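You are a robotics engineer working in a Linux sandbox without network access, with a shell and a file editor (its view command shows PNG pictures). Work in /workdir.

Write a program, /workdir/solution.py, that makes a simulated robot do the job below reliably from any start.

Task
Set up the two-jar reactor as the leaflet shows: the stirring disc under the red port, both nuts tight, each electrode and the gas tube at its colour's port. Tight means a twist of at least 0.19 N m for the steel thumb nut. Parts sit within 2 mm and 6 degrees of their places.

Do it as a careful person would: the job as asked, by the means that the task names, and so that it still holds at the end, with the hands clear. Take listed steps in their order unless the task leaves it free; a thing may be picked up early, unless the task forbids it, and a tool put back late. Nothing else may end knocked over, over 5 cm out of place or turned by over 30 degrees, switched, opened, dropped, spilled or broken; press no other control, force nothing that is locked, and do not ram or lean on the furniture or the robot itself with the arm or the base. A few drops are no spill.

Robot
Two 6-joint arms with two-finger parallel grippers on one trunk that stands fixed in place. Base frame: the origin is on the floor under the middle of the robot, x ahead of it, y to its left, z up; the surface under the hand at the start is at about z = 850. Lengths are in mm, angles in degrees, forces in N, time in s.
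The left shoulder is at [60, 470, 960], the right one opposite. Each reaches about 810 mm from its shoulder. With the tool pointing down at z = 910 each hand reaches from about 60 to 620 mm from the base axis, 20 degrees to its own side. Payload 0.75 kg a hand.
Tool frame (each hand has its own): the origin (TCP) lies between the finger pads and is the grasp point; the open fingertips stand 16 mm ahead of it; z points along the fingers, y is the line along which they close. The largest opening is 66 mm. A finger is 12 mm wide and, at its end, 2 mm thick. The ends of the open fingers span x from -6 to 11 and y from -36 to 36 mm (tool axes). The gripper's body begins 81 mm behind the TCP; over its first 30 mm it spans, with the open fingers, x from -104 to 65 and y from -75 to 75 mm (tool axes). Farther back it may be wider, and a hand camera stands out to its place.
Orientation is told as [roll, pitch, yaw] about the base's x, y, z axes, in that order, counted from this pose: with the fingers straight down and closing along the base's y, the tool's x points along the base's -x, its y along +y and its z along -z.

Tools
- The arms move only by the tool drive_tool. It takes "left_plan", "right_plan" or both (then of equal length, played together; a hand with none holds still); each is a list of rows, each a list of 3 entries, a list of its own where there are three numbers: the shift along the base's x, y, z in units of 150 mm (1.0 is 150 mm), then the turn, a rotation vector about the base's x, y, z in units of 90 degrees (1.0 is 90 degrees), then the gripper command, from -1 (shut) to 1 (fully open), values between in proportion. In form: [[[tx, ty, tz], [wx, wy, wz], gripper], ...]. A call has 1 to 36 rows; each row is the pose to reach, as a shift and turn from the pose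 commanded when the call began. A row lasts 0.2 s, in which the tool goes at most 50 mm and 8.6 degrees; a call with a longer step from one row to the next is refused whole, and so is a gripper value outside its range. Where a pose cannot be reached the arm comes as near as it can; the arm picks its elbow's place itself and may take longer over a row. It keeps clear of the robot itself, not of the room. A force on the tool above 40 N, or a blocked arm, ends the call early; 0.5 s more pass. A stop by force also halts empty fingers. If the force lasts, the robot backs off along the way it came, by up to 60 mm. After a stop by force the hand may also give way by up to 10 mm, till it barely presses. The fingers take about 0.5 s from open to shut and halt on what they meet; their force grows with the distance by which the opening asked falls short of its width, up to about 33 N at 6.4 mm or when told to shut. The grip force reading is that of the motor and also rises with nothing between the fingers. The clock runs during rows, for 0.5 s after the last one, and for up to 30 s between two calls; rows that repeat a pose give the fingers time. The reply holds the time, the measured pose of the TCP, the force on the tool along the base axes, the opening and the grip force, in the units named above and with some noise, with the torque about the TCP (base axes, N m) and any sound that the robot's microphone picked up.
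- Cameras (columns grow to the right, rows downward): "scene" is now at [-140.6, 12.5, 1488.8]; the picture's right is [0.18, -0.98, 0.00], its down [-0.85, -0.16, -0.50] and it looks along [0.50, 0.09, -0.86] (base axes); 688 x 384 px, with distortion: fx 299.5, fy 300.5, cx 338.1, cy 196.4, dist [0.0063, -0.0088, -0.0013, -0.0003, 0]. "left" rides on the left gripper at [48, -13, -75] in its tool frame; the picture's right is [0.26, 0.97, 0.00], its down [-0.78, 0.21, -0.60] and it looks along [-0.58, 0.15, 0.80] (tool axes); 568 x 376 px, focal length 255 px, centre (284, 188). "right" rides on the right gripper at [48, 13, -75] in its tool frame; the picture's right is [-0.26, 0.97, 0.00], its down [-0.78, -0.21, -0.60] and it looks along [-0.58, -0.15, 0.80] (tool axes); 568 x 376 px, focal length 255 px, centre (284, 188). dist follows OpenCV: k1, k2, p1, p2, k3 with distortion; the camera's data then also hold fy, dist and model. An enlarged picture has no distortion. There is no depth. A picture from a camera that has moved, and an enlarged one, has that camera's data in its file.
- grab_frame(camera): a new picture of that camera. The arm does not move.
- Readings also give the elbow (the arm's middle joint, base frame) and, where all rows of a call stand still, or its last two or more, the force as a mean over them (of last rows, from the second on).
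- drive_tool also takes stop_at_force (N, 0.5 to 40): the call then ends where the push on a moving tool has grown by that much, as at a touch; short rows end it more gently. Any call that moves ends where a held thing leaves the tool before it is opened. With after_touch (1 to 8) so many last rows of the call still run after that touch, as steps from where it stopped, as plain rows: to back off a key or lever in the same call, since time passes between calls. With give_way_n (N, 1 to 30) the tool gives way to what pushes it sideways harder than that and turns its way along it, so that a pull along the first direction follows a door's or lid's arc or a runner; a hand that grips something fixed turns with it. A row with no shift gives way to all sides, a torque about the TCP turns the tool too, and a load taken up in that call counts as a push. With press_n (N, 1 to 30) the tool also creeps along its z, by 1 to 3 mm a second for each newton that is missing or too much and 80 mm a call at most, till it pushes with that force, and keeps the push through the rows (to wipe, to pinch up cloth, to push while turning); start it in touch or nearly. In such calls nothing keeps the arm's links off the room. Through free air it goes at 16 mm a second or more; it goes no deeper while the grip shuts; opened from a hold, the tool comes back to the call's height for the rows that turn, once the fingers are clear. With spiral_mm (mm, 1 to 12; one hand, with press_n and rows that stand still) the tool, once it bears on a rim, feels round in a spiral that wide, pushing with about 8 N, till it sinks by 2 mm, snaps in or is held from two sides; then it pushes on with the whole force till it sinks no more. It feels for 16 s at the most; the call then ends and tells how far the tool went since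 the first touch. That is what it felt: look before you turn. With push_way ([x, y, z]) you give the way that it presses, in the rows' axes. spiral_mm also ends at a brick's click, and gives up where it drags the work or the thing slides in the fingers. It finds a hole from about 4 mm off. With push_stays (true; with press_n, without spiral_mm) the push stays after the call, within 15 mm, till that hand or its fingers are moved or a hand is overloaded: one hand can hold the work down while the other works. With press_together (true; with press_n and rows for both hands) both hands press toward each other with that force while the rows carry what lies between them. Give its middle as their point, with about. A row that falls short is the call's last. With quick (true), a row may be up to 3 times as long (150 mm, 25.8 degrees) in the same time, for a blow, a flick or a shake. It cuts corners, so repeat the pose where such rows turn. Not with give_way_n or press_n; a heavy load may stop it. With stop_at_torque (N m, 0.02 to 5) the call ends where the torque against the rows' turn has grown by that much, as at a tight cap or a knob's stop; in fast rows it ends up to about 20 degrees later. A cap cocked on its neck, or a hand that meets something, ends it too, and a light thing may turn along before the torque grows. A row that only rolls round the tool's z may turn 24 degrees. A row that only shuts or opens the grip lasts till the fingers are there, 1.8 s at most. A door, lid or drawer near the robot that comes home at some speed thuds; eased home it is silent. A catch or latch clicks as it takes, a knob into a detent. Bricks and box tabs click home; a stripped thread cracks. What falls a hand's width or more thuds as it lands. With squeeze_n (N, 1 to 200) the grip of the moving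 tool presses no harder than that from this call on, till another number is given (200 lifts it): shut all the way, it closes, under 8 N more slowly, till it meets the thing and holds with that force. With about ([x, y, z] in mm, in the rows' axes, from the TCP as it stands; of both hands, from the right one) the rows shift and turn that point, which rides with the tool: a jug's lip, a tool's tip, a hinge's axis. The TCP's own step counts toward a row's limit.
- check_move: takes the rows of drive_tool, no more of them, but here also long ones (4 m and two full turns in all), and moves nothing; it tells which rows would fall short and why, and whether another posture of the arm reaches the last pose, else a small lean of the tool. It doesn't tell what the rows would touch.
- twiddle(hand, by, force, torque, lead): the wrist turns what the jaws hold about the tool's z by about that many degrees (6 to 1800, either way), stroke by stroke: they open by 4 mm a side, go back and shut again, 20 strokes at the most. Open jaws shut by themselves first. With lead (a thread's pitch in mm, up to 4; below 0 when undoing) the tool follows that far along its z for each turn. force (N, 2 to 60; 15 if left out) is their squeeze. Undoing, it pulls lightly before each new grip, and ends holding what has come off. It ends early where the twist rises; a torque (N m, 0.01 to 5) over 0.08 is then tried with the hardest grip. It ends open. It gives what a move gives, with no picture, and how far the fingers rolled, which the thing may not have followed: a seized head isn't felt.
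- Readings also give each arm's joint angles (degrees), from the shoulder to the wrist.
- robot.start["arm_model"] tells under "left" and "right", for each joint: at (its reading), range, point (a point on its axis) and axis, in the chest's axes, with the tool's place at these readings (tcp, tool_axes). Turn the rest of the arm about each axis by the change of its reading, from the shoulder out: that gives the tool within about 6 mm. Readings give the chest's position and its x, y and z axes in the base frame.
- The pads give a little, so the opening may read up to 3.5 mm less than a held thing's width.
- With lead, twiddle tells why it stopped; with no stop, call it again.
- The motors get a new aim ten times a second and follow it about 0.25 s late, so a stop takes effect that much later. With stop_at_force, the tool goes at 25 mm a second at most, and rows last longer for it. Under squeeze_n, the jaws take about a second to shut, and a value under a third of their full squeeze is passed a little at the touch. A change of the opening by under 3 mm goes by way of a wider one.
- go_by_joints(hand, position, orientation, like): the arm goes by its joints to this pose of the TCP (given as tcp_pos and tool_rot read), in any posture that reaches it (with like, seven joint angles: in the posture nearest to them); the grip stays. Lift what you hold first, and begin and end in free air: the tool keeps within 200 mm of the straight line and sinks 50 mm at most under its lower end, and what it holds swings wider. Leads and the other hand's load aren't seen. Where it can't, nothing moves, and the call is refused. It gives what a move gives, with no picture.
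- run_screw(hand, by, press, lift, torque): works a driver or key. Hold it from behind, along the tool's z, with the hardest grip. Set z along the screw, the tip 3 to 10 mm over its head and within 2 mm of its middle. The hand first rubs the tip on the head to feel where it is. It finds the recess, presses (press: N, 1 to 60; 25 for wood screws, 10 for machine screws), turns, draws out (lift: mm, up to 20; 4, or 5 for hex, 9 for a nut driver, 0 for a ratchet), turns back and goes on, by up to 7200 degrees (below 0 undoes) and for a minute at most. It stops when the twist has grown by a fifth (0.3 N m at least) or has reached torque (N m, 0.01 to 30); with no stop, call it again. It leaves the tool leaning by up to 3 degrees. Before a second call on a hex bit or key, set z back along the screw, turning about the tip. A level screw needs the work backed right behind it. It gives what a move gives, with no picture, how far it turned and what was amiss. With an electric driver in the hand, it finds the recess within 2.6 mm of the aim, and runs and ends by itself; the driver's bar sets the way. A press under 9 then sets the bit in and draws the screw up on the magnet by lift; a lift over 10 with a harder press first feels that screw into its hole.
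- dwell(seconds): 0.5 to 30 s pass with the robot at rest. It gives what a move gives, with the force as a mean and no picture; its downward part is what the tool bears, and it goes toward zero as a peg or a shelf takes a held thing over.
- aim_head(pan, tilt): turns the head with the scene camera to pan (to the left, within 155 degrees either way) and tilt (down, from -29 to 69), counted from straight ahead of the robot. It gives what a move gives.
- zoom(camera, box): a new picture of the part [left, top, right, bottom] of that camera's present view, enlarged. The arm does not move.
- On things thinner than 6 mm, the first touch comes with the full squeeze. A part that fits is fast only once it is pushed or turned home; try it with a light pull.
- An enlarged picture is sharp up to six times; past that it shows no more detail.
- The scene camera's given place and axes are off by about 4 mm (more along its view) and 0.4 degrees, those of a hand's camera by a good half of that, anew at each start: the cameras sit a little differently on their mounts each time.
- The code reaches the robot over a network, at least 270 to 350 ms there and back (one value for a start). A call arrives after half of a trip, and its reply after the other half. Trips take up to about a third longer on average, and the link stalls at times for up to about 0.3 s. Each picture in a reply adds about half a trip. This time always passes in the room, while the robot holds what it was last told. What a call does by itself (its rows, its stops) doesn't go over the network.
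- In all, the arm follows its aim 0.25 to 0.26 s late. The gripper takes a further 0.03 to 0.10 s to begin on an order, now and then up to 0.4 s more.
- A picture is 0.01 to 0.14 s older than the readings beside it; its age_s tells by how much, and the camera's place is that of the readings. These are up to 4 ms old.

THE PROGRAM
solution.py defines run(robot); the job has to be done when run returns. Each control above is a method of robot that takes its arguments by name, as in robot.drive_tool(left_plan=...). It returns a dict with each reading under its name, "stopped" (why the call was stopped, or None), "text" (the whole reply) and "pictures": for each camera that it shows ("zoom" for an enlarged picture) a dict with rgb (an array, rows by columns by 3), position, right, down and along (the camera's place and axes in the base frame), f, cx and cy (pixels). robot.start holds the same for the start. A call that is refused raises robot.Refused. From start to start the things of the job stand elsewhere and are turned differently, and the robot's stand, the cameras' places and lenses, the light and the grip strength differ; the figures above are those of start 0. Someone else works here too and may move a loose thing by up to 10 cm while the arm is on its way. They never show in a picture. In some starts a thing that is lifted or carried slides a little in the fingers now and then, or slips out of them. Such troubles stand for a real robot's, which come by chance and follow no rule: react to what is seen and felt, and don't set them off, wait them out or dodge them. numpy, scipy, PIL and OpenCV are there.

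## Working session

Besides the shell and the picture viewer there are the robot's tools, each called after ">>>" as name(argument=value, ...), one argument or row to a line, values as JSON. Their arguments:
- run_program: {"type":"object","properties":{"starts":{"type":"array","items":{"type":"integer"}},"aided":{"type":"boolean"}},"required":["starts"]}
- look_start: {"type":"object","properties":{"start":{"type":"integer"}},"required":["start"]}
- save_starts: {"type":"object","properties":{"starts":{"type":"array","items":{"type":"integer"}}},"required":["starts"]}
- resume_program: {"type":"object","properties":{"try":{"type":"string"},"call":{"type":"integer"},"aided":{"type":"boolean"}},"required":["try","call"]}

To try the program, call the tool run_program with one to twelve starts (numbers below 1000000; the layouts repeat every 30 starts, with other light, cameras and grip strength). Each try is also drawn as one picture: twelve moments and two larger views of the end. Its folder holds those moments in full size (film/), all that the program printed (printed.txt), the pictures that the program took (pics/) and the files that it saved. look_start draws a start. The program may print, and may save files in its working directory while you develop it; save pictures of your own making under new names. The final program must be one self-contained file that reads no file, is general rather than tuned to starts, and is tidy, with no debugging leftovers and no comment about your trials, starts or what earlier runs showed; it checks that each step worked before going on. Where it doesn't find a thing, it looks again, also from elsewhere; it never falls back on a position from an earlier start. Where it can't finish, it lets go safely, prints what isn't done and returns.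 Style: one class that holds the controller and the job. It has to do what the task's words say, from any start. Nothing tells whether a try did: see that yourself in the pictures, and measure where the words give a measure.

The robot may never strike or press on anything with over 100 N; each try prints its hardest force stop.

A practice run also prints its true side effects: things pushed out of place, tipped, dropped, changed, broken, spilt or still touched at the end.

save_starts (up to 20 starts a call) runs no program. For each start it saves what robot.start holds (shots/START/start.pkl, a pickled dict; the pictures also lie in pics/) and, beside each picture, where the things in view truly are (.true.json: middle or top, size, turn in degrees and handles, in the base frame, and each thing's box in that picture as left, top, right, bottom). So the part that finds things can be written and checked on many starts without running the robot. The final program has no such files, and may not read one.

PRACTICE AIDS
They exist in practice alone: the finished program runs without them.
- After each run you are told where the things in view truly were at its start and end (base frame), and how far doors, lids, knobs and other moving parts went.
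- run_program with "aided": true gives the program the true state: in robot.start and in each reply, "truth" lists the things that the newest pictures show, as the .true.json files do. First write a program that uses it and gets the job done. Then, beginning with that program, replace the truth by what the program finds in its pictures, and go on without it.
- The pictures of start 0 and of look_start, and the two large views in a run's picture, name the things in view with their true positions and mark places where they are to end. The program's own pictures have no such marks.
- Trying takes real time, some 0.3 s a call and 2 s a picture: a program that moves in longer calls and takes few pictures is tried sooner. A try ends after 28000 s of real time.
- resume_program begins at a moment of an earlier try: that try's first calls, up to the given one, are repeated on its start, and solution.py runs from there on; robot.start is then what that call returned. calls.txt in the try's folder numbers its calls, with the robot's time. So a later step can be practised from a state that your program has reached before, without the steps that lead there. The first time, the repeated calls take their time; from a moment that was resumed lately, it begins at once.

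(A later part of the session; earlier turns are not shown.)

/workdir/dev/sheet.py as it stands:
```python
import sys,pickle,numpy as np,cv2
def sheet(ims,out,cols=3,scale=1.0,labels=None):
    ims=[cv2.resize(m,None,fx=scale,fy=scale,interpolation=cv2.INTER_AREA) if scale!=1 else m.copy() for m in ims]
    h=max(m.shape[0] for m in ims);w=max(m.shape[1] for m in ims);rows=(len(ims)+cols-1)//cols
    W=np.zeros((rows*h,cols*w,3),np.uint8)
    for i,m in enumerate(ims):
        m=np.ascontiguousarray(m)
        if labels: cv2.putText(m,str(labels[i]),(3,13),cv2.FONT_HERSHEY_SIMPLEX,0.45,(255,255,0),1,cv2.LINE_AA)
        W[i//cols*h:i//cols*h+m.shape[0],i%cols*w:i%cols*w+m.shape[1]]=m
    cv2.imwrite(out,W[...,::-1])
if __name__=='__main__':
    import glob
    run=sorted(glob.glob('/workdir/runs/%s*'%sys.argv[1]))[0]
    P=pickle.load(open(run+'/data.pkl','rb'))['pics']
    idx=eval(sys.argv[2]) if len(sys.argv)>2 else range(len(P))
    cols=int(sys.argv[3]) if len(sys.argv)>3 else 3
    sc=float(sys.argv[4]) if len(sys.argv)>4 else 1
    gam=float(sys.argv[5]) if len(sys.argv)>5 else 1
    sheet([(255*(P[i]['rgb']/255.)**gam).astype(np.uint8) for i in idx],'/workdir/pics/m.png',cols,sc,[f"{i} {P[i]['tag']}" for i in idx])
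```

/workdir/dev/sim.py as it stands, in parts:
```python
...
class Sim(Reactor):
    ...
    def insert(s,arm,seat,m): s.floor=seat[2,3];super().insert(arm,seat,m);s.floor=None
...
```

View /workdir/pics/m.png

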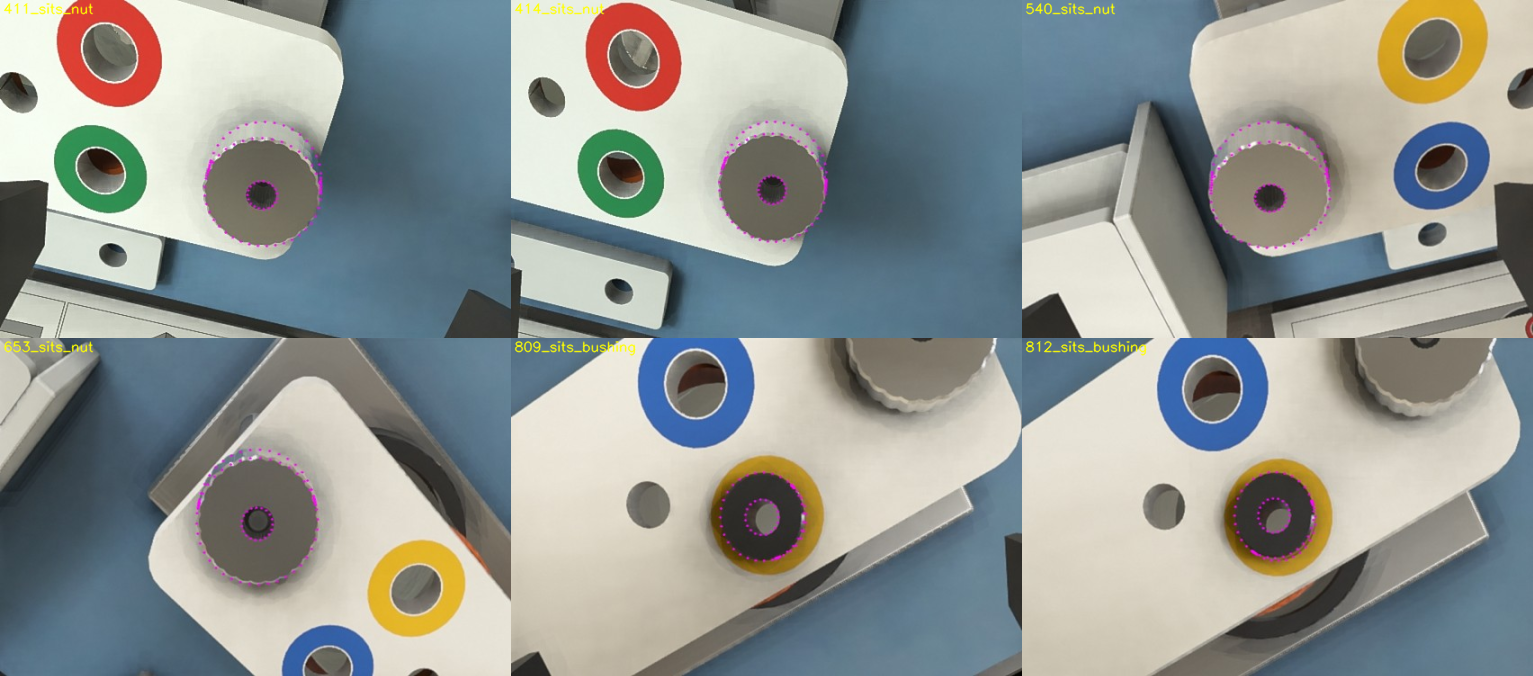

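```bash
cd /workdir; for s in 2 10 19; do echo == $s; grep -h -E "plan|sits_|trouble|stall|host|held|grip |over" runs/024_start$s/log.txt | cut -c1-170 | awk '/sits_lid/{c++} c<3' | head -75; done | cut -c1-140
```

```text
== 2
149 447s plan nut right 5 26.00 [72.9 -98.4 0.0 -0.0 0.0 0.0] [-64.0 -40.0 0.0 0.0 0.0 0.0]
159 475s grip [0.6 0.9 0.2 0.2 0.1 -0.0] 25.10
162 484s held sc 0.57 n 80 [0.4 0.0 0.1 -0.0 0.3 0.0] sc 0.53 n 80 [0.3 0.0 0.2 -0.0 -1.5 -0.0]
164 484s host sc 0.87 n 143 [0.3 0.1 -0.0 0.0 0.0 0.1]
169 495s plan jar left 25 2.78 [-28.2 181.8 0.1 0.2 0.1 -0.0] [0.0 -52.0 14.0 0.0 0.0 -60.0]
179 536s grip [0.8 -1.6 0.0 -0.0 -0.6 -0.2] 56.20
182 544s held sc 0.60 n 176 [0.3 0.1 0.5 -0.4 0.5 -0.2] sc 0.60 n 176 [0.3 0.1 0.5 -0.4 0.4 -0.2]
184 544s host sc 0.70 n 465 [0.5 0.1 0.1 0.0 -0.0 0.1]
198 569s stall 8.70
199 569s held sc 0.71 n 176 [-0.0 0.0 0.1 -0.6 -0.3 -0.0] sc 0.71 n 176 [-0.0 0.0 0.1 -0.6 -0.3 -0.0]
209 581s stall 8.15
210 581s held sc 0.68 n 180 [-0.1 0.1 0.3 -2.7 -1.7 0.0] sc 0.69 n 180 [-0.1 0.1 0.3 -2.8 -1.8 0.0]
226 602s host sc 0.59 n 796 [0.3 -0.2 0.1 0.0 0.1 0.0]
226 602s sits_jar sc 0.88 n 165 [-0.2 0.1 0.0 -0.0 -0.0 -0.0]
226 602s plan jar left 0 0.00 [70.7 180.2 0.0 0.1 -0.0 0.0] [0.0 52.0 14.0 0.0 0.0 60.0]
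238 623s grip [0.3 -0.9 0.5 -0.1 -0.1 -0.1] 56.40
241 632s held sc 0.80 n 181 [-0.3 -0.1 0.1 -0.2 0.1 -0.0] sc 0.80 n 181 [-0.3 -0.1 0.1 -0.2 0.1 -0.0]
243 632s host sc 0.73 n 395 [-0.0 0.2 0.1 0.0 -0.0 -0.0]
258 656s stall 8.05
259 656s held sc 0.79 n 181 [0.0 -0.0 -0.0 0.2 -0.1 -0.0] sc 0.80 n 181 [0.0 -0.0 -0.0 0.2 -0.1 -0.0]
269 668s stall 8.04
270 668s held sc 0.80 n 181 [0.0 0.0 0.0 -0.1 0.1 0.0] sc 0.80 n 181 [0.0 0.0 0.0 -0.1 0.1 0.0]
280 681s stall 8.17
281 681s held sc 0.81 n 181 [-0.0 0.0 0.0 0.1 -0.1 -0.0] sc 0.81 n 181 [-0.0 0.0 0.0 0.1 -0.1 -0.0]
289 691s stall 7.98
290 691s held sc 0.78 n 181 [-0.0 -0.0 0.0 0.2 -0.1 -0.0] sc 0.78 n 181 [-0.0 -0.0 0.0 0.2 -0.1 -0.0]
301 705s stall 8.51
302 705s held sc 0.82 n 181 [-0.0 0.0 0.0 -0.0 0.0 -0.0] sc 0.82 n 181 [-0.0 0.0 0.0 -0.0 0.0 -0.0]
314 720s stall 8.86
315 720s held sc 0.82 n 181 [-0.0 -0.0 -0.0 0.0 -0.0 0.0] sc 0.82 n 181 [-0.0 -0.0 -0.0 0.0 -0.0 0.0]
323 730s stall 8.24
324 730s held sc 0.80 n 181 [-0.0 -0.0 0.0 0.0 0.0 0.0] sc 0.81 n 181 [-0.0 -0.0 0.0 0.1 0.0 -0.0]
335 744s stall 8.97
336 744s held sc 0.82 n 181 [0.0 0.0 0.0 0.1 -0.1 -0.0] sc 0.82 n 181 [0.0 0.0 0.0 0.1 -0.1 -0.0]
347 757s stall 10.37
348 757s held sc 0.82 n 183 [0.1 0.2 0.3 -4.5 2.0 0.0] sc 0.78 n 183 [0.1 0.2 0.3 -4.7 2.0 0.0]
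361 773s stall 10.74
362 773s held sc 0.80 n 183 [-0.0 -0.0 0.0 -0.3 0.1 0.0] sc 0.80 n 183 [-0.0 -0.0 0.0 -0.3 0.1 0.0]
371 785s stall 8.74
372 785s held sc 0.71 n 183 [-0.0 -0.0 0.0 0.4 -0.1 0.0] sc 0.71 n 183 [-0.0 0.0 0.0 0.4 -0.1 0.0]
384 801s stall 11.09
385 801s held sc 0.76 n 183 [0.0 0.0 -0.0 0.0 -0.1 -0.0] sc 0.76 n 183 [0.0 0.0 -0.0 0.0 -0.1 -0.0]
393 811s stall 10.65
394 811s held sc 0.77 n 183 [0.0 0.0 0.0 0.0 0.0 0.0] sc 0.77 n 183 [0.0 0.0 0.0 0.0 -0.0 0.0]
409 830s stall 9.72
410 830s held sc 0.75 n 184 [0.0 0.1 0.0 -3.5 1.6 0.0] sc 0.74 n 184 [-0.0 0.0 0.0 -3.6 1.6 0.1]
426 849s stall 7.23
427 849s held sc 0.67 n 186 [-0.0 -0.0 0.6 -8.1 4.8 0.2] sc 0.75 n 184 [-0.2 -0.3 0.7 -8.4 5.1 0.2]
436 862s stall 8.94
437 862s held sc 0.73 n 185 [-0.3 -0.5 0.1 2.0 -0.9 0.0] sc 0.75 n 185 [-0.3 -0.5 0.1 2.1 -1.0 0.0]
437 862s trouble the jar does not go in
440 872s held sc 0.62 n 186 [0.1 0.0 0.0 -0.1 3.0 0.0] sc 0.60 n 186 [0.0 0.0 -0.0 -0.0 3.2 0.0]
442 872s host sc 0.00 n 0 [0.0 0.0 0.0 0.0 0.0 0.0]
447 886s plan jar left 10 0.65 [70.1 180.3 0.3 -0.1 -0.1 -0.0] [0.0 52.0 14.0 0.0 0.0 -75.0]
456 897s grip [-0.7 0.3 -0.8 0.1 0.1 0.0] 56.00
459 906s held sc 0.67 n 184 [0.2 0.3 -0.3 0.1 0.1 -0.0] sc 0.63 n 184 [0.3 0.1 -0.5 -0.1 0.1 -0.0]
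461 906s host sc 0.64 n 622 [0.3 -0.0 0.1 -0.0 -0.0 -0.1]
478 935s stall 7.05
479 935s held sc 0.65 n 172 [-0.1 0.1 0.5 -1.8 -1.3 0.1] sc 0.67 n 172 [-0.1 0.1 0.5 -1.8 -1.3 0.1]
489 948s stall 8.08
490 948s held sc 0.67 n 182 [-0.0 0.1 0.2 -4.6 -1.8 0.1] sc 0.67 n 182 [-0.0 0.0 0.2 -4.8 -1.8 0.1]
498 959s stall 11.01
499 959s held sc 0.68 n 182 [0.0 0.0 -0.0 -0.6 -0.3 0.0] sc 0.68 n 182 [0.0 0.0 -0.0 -0.6 -0.3 0.0]
510 973s stall 7.76
511 973s held sc 0.70 n 182 [0.0 0.0 0.0 0.2 0.1 -0.0] sc 0.70 n 182 [0.0 0.0 0.0 0.2 0.1 -0.0]
521 985s stall 7.05
522 985s held sc 0.72 n 179 [0.0 -0.2 0.7 -6.4 -2.1 0.2] sc 0.74 n 179 [0.0 -0.2 0.7 -6.4 -2.1 0.2]
530 996s stall 8.61
531 996s held sc 0.78 n 179 [0.0 -0.0 -0.0 0.0 -0.0 -0.0] sc 0.79 n 179 [0.0 -0.0 -0.0 0.0 -0.0 -0.0]
540 1008s stall 8.23
541 1008s held sc 0.78 n 179 [0.0 -0.0 -0.0 0.1 -0.0 -0.0] sc 0.78 n 179 [0.0 -0.0 -0.0 0.1 -0.0 -0.0]
554 1023s stall 7.99
555 1023s held sc 0.75 n 179 [-0.0 -0.0 0.0 0.4 0.3 -0.0] sc 0.76 n 179 [-0.0 -0.0 0.0 0.4 0.3 -0.0]
562 1032s stall 11.20
563 1032s held sc 0.82 n 180 [0.1 -0.1 0.0 1.6 0.5 -0.0] sc 0.83 n 180 [0.1 -0.1 0.0 1.6 0.5 -0.0]
== 10
72 147s plan nut left 45 15.38 [94.4 -104.3 -0.0 -0.0 -0.0 -0.0] [-64.0 -120.0 0.0 0.0 0.0 -15.0]
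88 187s grip [0.9 0.6 -0.2 -0.0 0.0 0.1] 24.00
91 197s held sc 0.77 n 65 [-0.1 0.2 0.1 0.1 0.5 0.0] sc 0.75 n 65 [-0.3 0.3 0.1 0.1 0.6 0.0]
93 197s host sc 0.72 n 333 [0.6 -0.3 0.1 0.0 0.0 0.5]
98 209s plan jar left 20 2.04 [-27.7 180.9 0.2 0.1 0.1 0.0] [0.0 -52.0 14.0 0.0 0.0 -45.0]
109 254s grip [1.0 0.7 0.8 -0.1 -0.2 -0.0] 56.10
112 262s held sc 0.69 n 177 [0.7 -0.2 -0.0 -0.2 0.0 -0.1] sc 0.68 n 177 [0.7 -0.2 -0.0 -0.2 0.0 -0.1]
114 262s host sc 0.65 n 451 [0.2 0.0 0.1 0.0 -0.0 -0.3]
131 291s stall 7.60
132 291s held sc 0.76 n 177 [0.1 -0.0 -0.0 0.1 0.1 -0.0] sc 0.76 n 177 [0.1 -0.0 -0.1 0.1 0.1 -0.0]
142 303s stall 7.85
143 303s held sc 0.70 n 178 [-0.1 0.1 0.0 -0.9 -1.0 0.0] sc 0.70 n 178 [-0.1 0.1 0.0 -0.9 -1.0 0.0]
155 318s host sc 0.60 n 841 [0.4 -0.2 0.1 0.0 -0.0 -0.4]
155 318s sits_jar sc 0.74 n 166 [-0.1 0.1 -0.4 -0.5 -0.2 -0.0]
155 318s plan jar left 0 0.00 [71.3 179.9 0.0 -0.0 -0.1 -0.0] [0.0 52.0 14.0 0.0 0.0 60.0]
165 337s grip [-0.2 -0.4 -1.0 -0.2 -0.0 -0.1] 56.00
168 345s held sc 0.78 n 181 [-0.4 0.0 0.2 -0.1 -0.1 -0.0] sc 0.78 n 181 [-0.4 0.0 0.2 -0.1 -0.1 -0.0]
170 345s host sc 0.71 n 352 [0.3 0.1 0.1 0.0 0.0 -0.0]
187 371s stall 8.41
188 371s held sc 0.80 n 181 [-0.0 -0.0 0.0 0.8 -0.2 0.0] sc 0.79 n 181 [-0.0 -0.0 0.0 0.8 -0.2 0.0]
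204 390s host sc 0.61 n 828 [0.3 0.1 0.2 0.0 0.1 -0.4]
204 390s sits_jar sc 0.72 n 182 [-0.3 0.0 0.2 0.2 -0.3 0.0]
204 390s plan disc left -5 0.11 [11.5 277.9 0.1 -0.0 -0.0 -0.0] [0.0 52.0 18.0 0.0 0.0 75.0]
213 408s grip [-0.0 0.2 -0.6 0.1 -0.1 -0.1] 18.70
216 416s held sc 0.55 n 42 [-0.3 -0.1 0.3 -0.9 0.4 0.0] sc 0.58 n 42 [-0.3 -0.9 0.4 2.8 -0.7 -0.1]
218 416s host sc 0.58 n 529 [0.3 -0.0 0.2 0.0 -0.0 -0.3]
225 431s over [0.0 0.5 44.2 0.1 0.1 -0.0] [3.3 -2.9 1.2] 21.15
230 437s host sc 0.57 n 665 [-0.2 0.1 0.1 0.0 0.1 -0.7]
230 437s sits_disc sc 0.69 n 61 [-0.7 1.7 -0.1 -0.0 0.0 -0.0]
230 437s plan collar left 20 2.49 [-43.1 378.1 -0.0 0.1 -0.0 -0.4] [0.0 -52.0 77.0 0.0 0.0 -45.0]
240 458s grip [-1.0 0.1 -1.1 -0.1 0.0 0.1] 57.20
243 467s held sc 0.58 n 171 [0.5 0.1 0.2 0.5 -0.4 0.1] sc 0.56 n 171 [0.6 0.1 0.2 0.5 -0.5 0.1]
245 467s host sc 0.61 n 622 [-0.1 0.1 0.1 -0.0 -0.0 -0.3]
266 498s host sc 0.57 n 644 [0.2 -0.2 0.0 0.0 -0.0 -0.4]
266 498s sits_collar sc 0.76 n 177 [0.1 -0.0 -0.6 0.2 0.4 -0.0]
266 498s plan collar left -5 0.11 [42.7 399.5 -2.3 -11.3 0.0 -0.0] [0.0 52.0 77.0 0.0 0.0 75.0]
275 519s grip [-0.1 -0.5 -0.3 -0.0 -0.0 -0.1] 56.70
278 528s held sc 0.68 n 165 [-0.3 0.5 -0.4 0.2 0.2 -0.0] sc 0.70 n 165 [-0.3 0.5 -0.5 0.2 0.2 -0.0]
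280 528s host sc 0.56 n 467 [0.6 -0.0 0.1 0.0 0.0 -0.4]
298 556s host sc 0.75 n 386 [0.4 0.0 -0.1 0.0 0.0 -0.2]
298 556s sits_collar sc 0.27 n 171 [-0.2 -0.0 0.6 0.2 -0.6 0.0]
301 560s host sc 0.74 n 420 [0.4 0.0 0.1 0.0 -0.0 -0.2]
301 560s sits_collar sc 0.31 n 171 [-0.3 0.1 0.2 -0.4 -1.0 -0.0]
301 560s trouble the collar is not seen in its place
304 565s host sc 0.73 n 383 [0.5 0.1 0.0 0.0 0.0 -0.3]
304 565s sits_collar sc 0.78 n 173 [-0.8 0.3 0.3 -1.1 -1.7 -0.0]
304 565s plan lid right -40 31.37 [-62.6 -327.6 0.4 -0.0 0.3 179.0] [0.0 0.0 92.0 0.0 0.0 180.0]
314 588s grip [-0.1 0.9 0.5 0.1 -0.1 0.1] 55.70
318 602s held sc 0.86 n 298 [-0.1 -0.1 -0.6 0.5 -0.1 -0.0] sc 0.86 n 298 [-0.1 -0.1 -0.6 0.5 -0.1 -0.0]
320 602s host sc 0.58 n 240 [0.8 -0.4 0.0 0.0 -0.0 -0.4]
333 624s stall 21.22
334 624s held sc 0.95 n 296 [0.0 -0.0 0.0 0.4 -0.1 0.0] sc 0.95 n 296 [0.0 -0.0 0.0 0.4 -0.1 0.0]
349 643s host sc 0.79 n 152 [0.2 0.8 -0.0 0.0 0.0 -0.1]
349 643s sits_lid sc 0.89 n 373 [0.3 0.0 0.5 0.3 0.4 0.1]
352 647s host sc 0.76 n 292 [0.1 0.2 -0.0 -0.0 0.0 0.1]
352 647s sits_lid sc 0.67 n 367 [0.8 0.3 1.0 0.1 0.9 -0.0]
352 647s trouble the lid is not seen in its place
356 660s host sc 0.55 n 702 [-0.4 0.4 0.1 0.0 -0.0 -0.1]
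== 19
59 142s plan jar left 0 0.00 [-28.6 181.6 0.2 0.2 -0.0 -0.0] [0.0 -52.0 14.0 0.0 0.0 45.0]
70 165s grip [-0.2 0.0 -1.4 0.1 -0.3 -0.2] 56.10
73 172s held sc 0.77 n 181 [-0.5 -0.1 -0.3 -0.2 -0.0 -0.0] sc 0.74 n 181 [-0.5 -0.1 -0.3 0.1 -0.3 -0.0]
75 172s host sc 0.58 n 584 [0.2 -0.2 0.1 0.0 -0.0 0.0]
91 200s stall 7.57
92 200s held sc 0.76 n 181 [-0.0 0.0 0.0 0.4 -0.4 -0.0] sc 0.75 n 181 [-0.0 0.0 0.0 0.4 -0.4 -0.0]
99 209s stall 12.69
100 209s held sc 0.73 n 181 [-0.0 0.0 -0.0 0.0 0.0 -0.0] sc 0.73 n 181 [-0.0 0.0 -0.0 0.0 0.0 -0.0]
113 224s stall 7.96
114 224s held sc 0.75 n 181 [0.0 -0.0 0.0 0.0 -0.1 -0.0] sc 0.75 n 181 [0.0 -0.0 0.0 0.0 -0.1 -0.0]
127 240s stall 7.83
128 240s held sc 0.70 n 181 [-0.0 -0.0 0.0 -0.2 0.3 0.0] sc 0.70 n 181 [-0.0 -0.0 0.0 -0.3 0.3 0.0]
133 247s stall 13.39
134 247s held sc 0.75 n 181 [0.0 0.0 -0.0 0.1 -0.0 -0.0] sc 0.76 n 181 [0.0 0.0 -0.0 0.1 -0.0 -0.0]
146 262s stall 6.18
147 262s held sc 0.75 n 180 [-0.1 -0.1 0.2 2.1 -2.4 -0.0] sc 0.76 n 180 [-0.1 -0.1 0.2 2.1 -2.4 -0.0]
156 273s stall 11.73
157 273s held sc 0.71 n 180 [-0.0 -0.0 0.0 -0.1 0.1 0.0] sc 0.71 n 180 [-0.0 -0.0 0.0 -0.1 0.1 0.0]
166 285s stall 7.80
167 285s held sc 0.76 n 180 [0.1 0.0 -0.1 0.1 -0.1 -0.0] sc 0.76 n 180 [0.1 0.1 -0.1 0.1 -0.1 -0.0]
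179 299s stall 8.95
180 299s held sc 0.72 n 180 [-0.0 -0.0 0.0 -0.0 -0.1 0.0] sc 0.72 n 180 [-0.0 -0.0 0.0 -0.0 -0.1 0.0]
188 309s stall 11.12
189 309s held sc 0.76 n 178 [-0.0 0.0 0.0 1.1 -1.1 -0.0] sc 0.77 n 178 [0.0 0.1 -0.0 1.2 -1.2 -0.0]
200 323s stall 11.44
201 323s held sc 0.76 n 180 [0.0 -0.0 0.1 -0.9 0.9 0.0] sc 0.75 n 180 [0.0 -0.0 0.1 -0.9 0.9 0.0]
209 333s stall 7.83
210 333s held sc 0.79 n 178 [-0.0 0.0 -0.1 1.3 -1.2 -0.0] sc 0.79 n 178 [-0.0 0.0 -0.1 1.3 -1.2 -0.0]
216 342s stall 20.86
217 342s held sc 0.77 n 178 [-0.0 0.0 -0.0 -0.0 0.0 -0.0] sc 0.77 n 178 [-0.0 0.0 -0.0 -0.0 0.0 -0.0]
232 360s stall 8.30
233 360s held sc 0.77 n 178 [0.0 -0.0 0.0 -0.0 0.0 0.0] sc 0.77 n 178 [0.0 -0.0 0.0 -0.0 0.0 0.0]
243 373s stall 8.22
244 373s held sc 0.77 n 178 [-0.0 -0.0 -1.4 0.2 0.0 -0.0] sc 0.76 n 178 [-0.0 -0.0 -1.5 0.2 0.0 -0.0]
251 383s stall 11.31
252 383s held sc 0.74 n 178 [0.0 0.0 -0.0 0.1 -0.1 -0.0] sc 0.74 n 178 [0.0 0.0 -0.0 0.1 -0.1 -0.0]
252 383s trouble the jar does not go in
255 392s held sc 0.86 n 178 [0.3 0.0 -0.1 -0.0 -0.4 0.0] sc 0.86 n 178 [0.3 0.0 -0.1 -0.0 -0.4 0.0]
257 392s host sc 0.78 n 247 [-0.2 -0.1 -0.0 -0.0 -0.0 0.1]
262 404s plan jar left 0 0.07 [-27.8 180.8 0.5 -0.0 -0.1 0.1] [0.0 -52.0 14.0 0.0 0.0 -60.0]
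271 416s grip [0.5 -0.2 -0.7 -0.2 -0.1 -0.3] 56.00
274 424s held sc 0.68 n 181 [0.1 0.4 -0.4 0.1 0.2 -0.0] sc 0.69 n 181 [0.1 0.4 -0.4 0.1 0.2 -0.0]
276 424s host sc 0.69 n 346 [0.2 -0.2 -0.1 0.0 -0.0 -0.1]
292 450s stall 8.39
293 450s held sc 0.72 n 182 [-0.0 0.0 0.1 1.2 0.5 -0.0] sc 0.72 n 182 [-0.0 0.0 0.1 1.2 0.6 0.0]
304 463s stall 8.95
305 463s held sc 0.72 n 182 [-0.1 0.0 -0.0 0.1 0.1 -0.0] sc 0.72 n 182 [-0.1 0.0 -0.0 0.1 0.1 -0.0]
319 479s stall 8.82
320 479s held sc 0.73 n 182 [0.0 -0.1 0.1 0.6 0.4 -0.0] sc 0.73 n 182 [0.0 -0.1 0.1 0.6 0.4 -0.0]
334 496s host sc 0.55 n 900 [0.4 -0.5 0.2 0.0 0.0 0.1]
334 496s sits_jar sc 0.63 n 183 [0.1 0.2 -0.2 -0.3 -0.4 -0.0]
334 496s plan jar left 0 0.00 [84.9 217.5 0.1 -0.0 -0.0 -0.0] [0.0 52.0 14.0 0.0 0.0 60.0]
343 513s grip [0.7 0.1 -0.5 0.0 -0.3 -0.2] 56.10
346 519s held sc 0.69 n 181 [-0.2 0.2 0.2 0.1 -0.3 -0.0] sc 0.68 n 181 [-0.2 0.2 0.2 0.1 -0.3 -0.0]
348 519s host sc 0.71 n 569 [-0.1 0.0 0.2 0.0 -0.0 0.0]
371 552s host sc 0.57 n 833 [-0.0 0.1 -0.0 0.0 0.0 0.0]
371 552s sits_jar sc 0.69 n 172 [0.0 -0.2 -0.3 -0.1 0.1 0.0]
371 552s plan disc left 0 0.00 [-1.2 398.6 -3.1 -18.3 -0.7 0.0] [0.0 52.0 18.0 0.0 0.0 0.0]
380 574s grip [-0.8 -0.1 -0.3 -0.3 -0.0 0.2] 18.30
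383 582s held sc 0.39 n 34 [0.2 -0.1 -0.3 -0.1 0.6 0.0] sc 0.47 n 36 [-1.3 0.0 0.2 0.1 -3.3 -0.1]
385 582s host sc 0.56 n 1086 [0.2 0.1 0.2 0.0 0.1 -0.1]
390 594s over [0.3 0.4 44.0 -0.1 -0.1 -0.1] [0.1 -0.8 1.4] 20.97
395 600s host sc 0.62 n 815 [0.1 0.1 0.2 -0.0 -0.0 -0.1]
395 600s sits_disc sc 0.28 n 63 [-6.9 -8.1 -0.1 -0.0 -0.0 -0.0]
398 606s host sc 0.59 n 932 [0.1 0.2 0.1 0.0 0.0 -0.0]
398 606s sits_disc sc 0.39 n 60 [-10.0 -9.1 -0.0 0.1 -0.0 0.0]
398 606s trouble the disc is not seen in its place
401 613s host sc 0.61 n 811 [0.1 0.1 0.2 -0.0 -0.0 -0.1]
401 613s sits_disc sc 0.27 n 63 [-7.2 -7.9 -0.1 0.0 -0.0 -0.0]
404 620s host sc 0.57 n 893 [0.2 0.1 0.2 0.0 -0.0 -0.0]
404 620s sits_disc sc 0.36 n 60 [-9.9 -9.1 -0.0 0.0 -0.0 -0.0]
463 810s trouble no disc is found
466 816s host sc 0.53 n 676 [0.1 0.1 0.1 0.0 0.0 -0.1]
466 816s sits_disc sc 0.29 n 63 [-8.2 -5.1 -0.0 0.0 -0.0 0.0]
469 822s host sc 0.54 n 623 [0.0 0.1 0.1 0.0 0.0 0.0]
```

```bash
cd /workdir; sed -n '/^243 /,/^301 /p' runs/024_start2/log.txt | cut -c1-110; for s in 0 2 5 6 10 19; do echo; echo -n "$s: "; awk '/ plan /{printf "\n   %s %s %s:",$4,$5,$6} / stall /{printf " %.0f",$4} /sits_/{printf " [%s]",$5} /trouble/{printf " T"}' runs/024_start$s/log.txt | tail -n +2 | tr '\n' ';' | tr -s ' '; done
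```

```text
243 632s host sc 0.73 n 395 [-0.0 0.2 0.1 0.0 -0.0 -0.0]
248 645s down [-0.6 -0.0 18.7 0.1 -0.0 0.0] 1.40 [-3.1 3.9 0.1]
249 646s down [0.7 0.3 17.9 0.0 0.0 0.1] 2.81 [-0.8 1.2 -0.7]
250 647s down [1.1 -0.6 15.5 0.0 0.0 0.0] 0 [-1.0 1.4 -0.2]
251 648s down [1.3 -0.8 14.2 -0.1 -0.0 0.0] 0 [0.4 -1.3 -0.2]
252 649s down [0.4 0.1 9.5 0.1 0.1 0.0] 0 [1.5 -1.3 0.1]
253 650s down [0.6 -0.1 8.6 -0.1 0.1 0.0] 1.30 [-0.9 -1.2 0.3]
254 652s down [0.7 -0.1 8.1 -0.1 -0.0 0.0] 3.00 [1.1 -1.3 8.8]
255 653s down [0.5 -0.3 8.1 -0.3 -0.0 0.0] 5.21 [-0.7 -0.9 10.0]
256 654s down [0.6 -0.4 8.0 -0.4 -0.2 0.0] 7.31 [-0.7 0.4 12.1]
258 656s stall 8.05
259 656s held sc 0.79 n 181 [0.0 -0.0 -0.0 0.2 -0.1 -0.0] sc 0.80 n 181 [0.0 -0.0 -0.0 0.2 -0.1 -0.0]
260 658s down [-0.4 0.4 12.5 0.5 0.2 0.0] 0 [-2.8 4.5 -1.9]
261 660s down [-0.2 0.5 10.6 0.6 0.3 0.0] 0 [-2.1 3.5 -0.6]
262 661s down [0.6 -0.1 9.7 0.5 0.2 0.0] 1.30 [-2.0 2.1 -0.2]
263 662s down [0.6 -0.2 9.6 0.5 0.2 0.0] 3.40 [-1.6 2.4 4.5]
264 663s down [0.5 -0.5 8.3 0.4 0.0 0.0] 0 [-1.5 1.3 10.7]
265 664s down [0.5 -0.4 8.1 0.2 -0.2 0.0] 2.00 [-1.6 2.1 12.9]
266 665s down [0.6 -0.4 8.1 0.2 -0.2 0.0] 4.20 [-2.5 3.7 13.9]
267 666s down [0.6 -0.6 8.0 -0.1 -0.3 0.0] 6.31 [-1.7 2.7 14.7]
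269 668s stall 8.04
270 668s held sc 0.80 n 181 [0.0 0.0 0.0 -0.1 0.1 0.0] sc 0.80 n 181 [0.0 0.0 0.0 -0.1 0.1 0.0]
271 671s down [0.7 0.8 15.0 0.2 0.3 0.0] 1.90 [-2.9 4.0 -2.0]
272 672s down [1.4 -0.3 15.0 -0.0 0.2 0.0] 4.10 [-0.6 1.1 0.3]
273 673s down [1.8 -0.6 13.1 -0.2 0.1 0.0] 0 [0.5 0.1 -0.1]
274 674s down [0.8 0.6 8.4 0.0 0.2 0.0] 0 [0.8 -1.3 5.7]
275 675s down [0.8 0.6 8.4 0.0 0.2 0.0] 2.20 [0.5 0.3 8.2]
276 676s down [0.9 0.4 8.2 -0.2 0.0 0.0] 4.20 [1.0 -0.2 10.3]
277 678s down [0.9 0.4 8.2 -0.3 -0.1 0.0] 6.40 [0.7 0.2 11.5]
280 681s stall 8.17
281 681s held sc 0.81 n 181 [-0.0 0.0 0.0 0.1 -0.1 -0.0] sc 0.81 n 181 [-0.0 0.0 0.0 0.1 -0.1 -0.0]
282 684s down [0.6 -2.3 15.9 0.1 -0.0 -0.2] 1.30 [0.3 -0.5 1.0]
283 685s down [0.2 -0.2 11.4 0.3 0.2 -0.2] 0 [1.2 -1.5 0.5]
284 686s down [0.0 -1.0 8.5 0.2 0.1 0.0] 0 [1.4 -3.1 5.2]
285 687s down [0.1 -1.0 8.4 0.1 0.1 0.0] 2.10 [0.8 -0.7 7.5]
286 688s down [0.1 -1.2 8.2 -0.2 -0.2 0.0] 4.10 [0.6 -3.2 7.8]
287 689s down [0.1 -1.4 8.0 -0.6 -0.4 0.0] 6.11 [1.7 -3.1 8.8]
289 691s stall 7.98
290 691s held sc 0.78 n 181 [-0.0 -0.0 0.0 0.2 -0.1 -0.0] sc 0.78 n 181 [-0.0 -0.0 0.0 0.2 -0.1 -0.0]
291 694s down [1.9 2.3 15.4 0.8 0.3 0.1] 0 [-3.5 3.9 -2.8]
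292 695s down [1.4 0.4 14.9 0.7 0.2 -0.1] 1.70 [0.2 0.3 0.1]
293 696s down [0.7 -0.3 11.6 0.6 0.1 -0.1] 0 [0.1 -0.1 2.3]
294 697s down [-0.3 0.4 9.3 0.8 0.4 -0.1] 0 [-0.2 0.2 0.1]
295 698s down [-0.4 0.5 8.7 0.8 0.4 -0.1] 1.60 [0.1 0.0 8.6]
296 700s down [-0.3 0.4 8.7 0.7 0.3 -0.1] 3.80 [-1.7 4.0 8.5]
297 701s down [-0.2 0.4 8.6 0.7 0.3 -0.1] 5.90 [-1.9 2.6 11.9]
298 702s down [-0.0 0.3 8.5 0.5 0.2 -0.1] 8.00 [-2.8 5.4 13.7]
301 705s stall 8.51

0:  nut right -20:; jar left 10: T; jar left 15: T [0.22] [0.40]; jar left 15: 8 8 [0.80]; jar left 0: 7 [0.76]; disc left 0: [0.66]; collar left 15: [0.65]; collar left 0: [0.78]; lid right 10: [0.95]; nut left 5: 5 5 [0.58] [0.63] [0.60] [0.60]; nut right 10: [0.49] [0.56] T [0.54] [0.60] [0.53] [0.62] [0.52] [0.55] T [0.56] [0.61] [0.56] [0.65]; bushing left 0: [0.81]; bushing left 5: [0.73]; bushing right -20: [0.92] [0.95] T [0.96] [0.93] T
2:  nut right 5:; jar left 25: 9 8 [0.88]; jar left 0: 8 8 8 8 9 9 8 9 10 11 9 11 11 10 7 9 T; jar left 10: 7 8 11 8 7 9 8 8 11 8 9 8 8 8 8 9 T; jar left 0: 8 [0.78]; disc left 0: [0.55]; collar left 25: [0.74]; collar left -5: [0.79]; lid right -25: [0.99] [0.79] T [0.84]; nut left -5: [0.38] [0.52] T [0.35] [0.67] [0.34] [0.42] T [0.40] [0.46] T
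5:  nut right -10:; bushing left 15:; jar left 20: 8 8 7 [0.80]; jar left -5: 7 [0.81]; disc left 0: [0.65]; collar left 25: [0.75]; collar left 0: [0.78]; lid right 20: 22 22 [0.95]; nut left -5: 5 [0.23] [0.14] T [0.27] [0.40]; nut left -25: 13 13 13 13 14 13 13 14 13 13 14 13 13 13 13 13 T [0.44] [0.47]; nut left 25: 13 13 12 13 13 13 13 13 13 13 13 13 13 13 13 17 T [0.46] [0.63] [0.51] [0.67] [0.57] [0.69]; nut right 20: [0.63] [0.60] [0.53] [0.65]; bushing left 5: [0.75]; bushing right -40: [0.88]; bushing right -20: [0.92] [0.84] T [0.86] [0.91] T T
6:  nut right -10:; jar left 10: 12 [0.76]; jar left 0: 7 [0.68]; disc left 0: [0.66]; collar left 15: [0.71]; collar left 0: [0.78]; lid right 10: [0.95]; nut left -5: [0.32] [0.51] T [0.62] [0.41] [0.45] T [0.39] [0.42] T [0.36] [0.44] T [0.36] [0.60] [0.41] [0.48] T [0.41] [0.50] T
10:  nut left 45:; jar left 20: 8 8 [0.74]; jar left 0: 8 [0.72]; disc left -5: [0.69]; collar left 20: [0.76]; collar left -5: [0.27] [0.31] T [0.78]; lid right -40: 21 [0.89] [0.67] T [0.77]; nut left 25: T; nut left 25: T [0.12] [0.09]; nut left 5: 5 5 [0.51] [0.47] T [0.53] [0.53]; nut left -45: 13 13 12 13 13 13 13 13 13 13 13 13 13 13 13 13 T
19:  jar left 0: 8 13 8 8 13 6 12 8 9 11 11 8 21 8 8 11 T; jar left 0: 8 9 9 [0.63]; jar left 0: [0.69]; disc left 0: [0.28] [0.39] T [0.27] [0.36] T [0.29] [0.27] T [0.23] [0.22] T [0.18] [0.41] T
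```

```bash
cd /workdir; python3 - <<'E'
import re,glob
for d in sorted(glob.glob('runs/024_*')):
    cur=None;seq=[];k=0
    def flush(tag):
        global seq,k
        if cur=='jar' and seq and k<3:
            print(d[-7:],k,tag,' '.join('(%.1f,%.1f)%.0f/%.0fN'%(s[0],s[1],s[2],s[3]) for s in seq if 3<s[2]<10.5))
        seq=[];k+=1
    for l in open(d+'/log.txt'):
        w=l.replace('[',' ').replace(']',' ').split()
        if w[2]=='plan': cur=w[3];k=0
        if w[2]=='down': seq.append([float(w[3]),float(w[4]),float(w[5]),float(w[-1])])
        if w[2]=='stall': flush('x ')
        if w[2]=='host' and seq: k=min(k,2);flush('OK')
E
```

```text
_start0 0 x  (-0.0,-0.2)9/-0N (0.5,-1.1)8/8N (0.6,-1.3)8/11N (0.8,-1.4)8/12N (0.7,-1.4)8/12N
_start0 1 x  (0.5,-0.8)9/5N (0.6,-1.3)8/10N (0.4,-1.3)8/9N (0.4,-1.3)8/11N (0.4,-1.4)8/12N
_start0 2 OK 
_start0 0 x  (0.1,0.5)10/-1N (0.1,0.2)10/0N (0.5,-0.2)9/-0N (0.4,-0.3)8/4N (0.2,-0.8)7/6N (0.5,-0.9)7/8N (0.5,-1.1)7/9N
_start0 1 OK (-0.1,-0.5)10/0N (-0.9,0.3)7/1N (-0.8,-0.0)6/-0N
start10 0 x  (-0.4,0.7)9/-1N (-0.4,0.4)8/-0N (-0.5,-0.0)8/0N (0.2,-0.4)8/3N (0.3,-0.8)8/5N
start10 1 x  (-0.1,-0.2)10/-0N (0.9,-0.9)10/3N (0.9,-0.8)8/8N (1.0,-1.0)8/10N (1.0,-0.9)8/11N (1.0,-0.7)8/12N
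start10 2 OK (0.5,0.1)4/-0N
start10 0 x  (0.7,0.5)10/0N (0.3,0.3)8/2N (0.4,-0.1)8/6N (0.5,0.0)9/7N (0.5,-0.7)8/8N
start10 1 OK (0.1,0.4)8/-1N (0.3,-0.0)8/6N (0.2,-0.1)6/-1N (0.0,-0.3)4/1N
start19 0 x  (-0.2,0.0)10/0N (-0.3,-0.5)9/3N (-0.6,-0.8)8/11N (-0.6,-1.0)8/12N (-0.7,-1.0)8/12N (-0.7,-1.1)8/14N
start19 1 x  
start19 2 x  (-0.6,-0.4)9/1N (-0.5,0.3)8/8N (-0.3,0.1)8/12N (-0.4,0.0)8/13N (-0.4,0.1)8/12N
start19 0 x  (0.8,0.1)10/0N (0.4,0.0)8/10N (0.5,-0.2)8/11N (0.6,-0.5)8/11N (0.7,-0.7)8/12N
start19 1 x  (-0.0,0.7)10/-1N (0.4,-0.8)10/1N (0.5,-1.4)10/6N (0.5,-1.4)10/11N (0.5,-1.1)9/11N (0.5,-1.1)9/12N
start19 2 x  (-0.2,-0.5)10/1N (-0.1,-0.5)9/2N (-0.1,-0.5)9/2N (-0.1,-0.6)9/4N (-0.0,-0.7)9/5N (-0.2,-0.8)9/8N (0.0,-1.4)9/9N
start19 2 OK (-1.1,1.9)10/-1N (-1.0,0.6)7/-2N (-1.1,0.4)5/-1N (-1.2,0.5)5/1N
start19 0 OK (-0.4,0.8)8/0N (-0.8,0.9)5/-0N (-0.7,0.6)3/0N
_start2 0 x  (-0.3,0.6)10/0N (-0.1,0.1)10/-0N (-0.3,-0.6)9/3N (-0.2,-1.0)9/4N (0.0,-1.6)9/10N (0.2,-1.8)9/11N
_start2 1 x  (-0.5,-1.2)9/8N (-0.3,-1.4)9/8N (-0.4,-1.5)8/10N (-0.7,-1.1)8/7N
_start2 2 OK (0.1,-0.4)10/4N (0.4,-0.7)10/4N (0.3,-0.7)10/6N (-1.6,0.4)7/1N (-1.6,0.5)6/-0N (-1.5,0.3)5/-1N (-1.3,0.4)4/1N
_start2 0 x  (0.4,0.1)10/0N (0.6,-0.1)9/0N (0.7,-0.1)8/9N (0.5,-0.3)8/10N (0.6,-0.4)8/12N
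_start2 1 x  (0.6,-0.1)10/-0N (0.6,-0.2)10/4N (0.5,-0.5)8/11N (0.5,-0.4)8/13N (0.6,-0.4)8/14N (0.6,-0.6)8/15N
_start2 2 x  (0.8,0.6)8/6N (0.8,0.6)8/8N (0.9,0.4)8/10N (0.9,0.4)8/12N
_start2 0 x  (0.2,0.9)10/-0N (0.4,0.6)10/-1N (1.0,-0.5)10/1N (0.7,-0.9)8/6N (0.6,-1.0)8/9N (0.4,-1.0)8/10N (0.2,-1.1)7/8N (0.1,-1.1)7/12N
_start2 1 x  (0.7,-0.8)10/0N (1.0,-1.3)8/4N (1.2,-2.1)8/6N (1.3,-2.2)8/8N (1.3,-2.1)8/9N
_start2 2 x  
_start2 0 x  (-0.1,0.2)10/-1N (0.2,-0.1)8/-1N (0.6,-0.1)8/4N (0.5,-0.0)8/5N (0.7,-0.5)8/6N
_start2 1 OK (-0.1,-0.5)10/1N (-0.7,-0.2)7/-0N (-0.4,0.0)6/0N
_start5 0 x  (-0.3,0.4)9/0N (-0.5,0.2)8/1N (-0.5,-0.2)8/8N (-0.6,-0.4)8/10N (-0.6,-0.5)8/12N
_start5 1 x  (0.4,0.5)10/1N (-0.0,0.3)9/0N (-0.5,-0.0)7/1N (-0.6,-0.0)7/1N (-0.5,0.4)8/-1N (-0.2,0.3)8/-2N
_start5 2 x  (0.3,-0.5)7/2N (0.3,-0.5)7/2N (0.2,-0.6)7/3N (0.5,-1.1)7/5N
_start5 2 OK (-2.5,2.7)7/-2N (-1.7,1.7)4/-0N
_start5 0 x  (0.9,-0.6)9/1N (1.3,-0.7)8/10N (1.5,-0.7)8/11N (1.4,-0.7)7/11N (1.4,-0.6)7/13N
_start5 1 OK (-1.6,0.7)10/-1N (-0.7,-0.0)9/-0N (0.0,-0.4)8/-1N (0.3,-0.5)8/4N (0.6,-0.2)8/4N (1.7,1.1)3/2N
_start6 0 x  
_start6 1 OK (0.9,0.2)10/-1N (-0.5,-0.2)8/0N (-0.4,-0.1)8/-0N (0.2,-1.0)8/0N (-0.4,-0.5)4/-0N
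_start6 0 x  (-1.0,-0.1)8/2N (0.3,-0.4)8/0N (0.3,-0.5)8/7N (0.4,-0.3)8/9N (0.2,-0.5)7/9N
_start6 1 OK (0.0,0.1)10/-0N (-0.0,0.9)8/0N (0.0,0.5)7/1N (-0.2,-0.1)7/0N (-0.3,-0.1)5/0N
```

```bash
cd /workdir; grep -h sits_nut runs/024_start5/log.txt | head -4; grep -h sits_nut runs/024_start6/log.txt | head -3;  grep -h sits_nut runs/024_start2/log.txt | head -2; python3 - <<'E'
import sys,glob,cv2
sys.path.insert(0,'dev')
from sheet import sheet
g=lambda r,p:sorted(glob.glob('runs/024_start%d/ov/*%s*'%(r,p)))
fs=g(10,'298_sits')+g(10,'301_sits')+g(10,'304_sits')+g(5,'sits_nut')[:3]+g(6,'sits_nut')[:1]+g(2,'sits_nut')[:1]+g(19,'398_sits')
sheet([cv2.imread(f)[...,::-1] for f in fs],'pics/m.png',3,.9,[f[9:-4] for f in fs])
E
```

```text
394 703s sits_nut sc 0.23 n 90 [-0.1 0.1 0.1 -0.2 -0.3 0.0]
397 708s sits_nut sc 0.14 n 93 [-0.1 -0.0 -1.0 -0.0 -0.3 0.0]
400 713s sits_nut sc 0.27 n 93 [-0.2 0.2 -0.7 -0.5 -0.2 -0.0]
403 717s sits_nut sc 0.40 n 93 [-0.2 0.2 -0.4 -0.8 -0.5 -0.0]
358 630s sits_nut sc 0.32 n 90 [0.1 0.1 0.3 -0.5 0.3 -0.0]
361 634s sits_nut sc 0.51 n 91 [0.1 0.4 1.4 -1.3 0.5 0.0]
364 639s sits_nut sc 0.62 n 91 [0.1 0.5 1.5 -1.1 0.2 0.0]
876 1528s sits_nut sc 0.38 n 91 [-0.3 -0.1 -1.5 0.4 -0.7 0.0]
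879 1532s sits_nut sc 0.52 n 87 [-0.5 -0.2 -0.8 0.6 -1.1 0.0]
```

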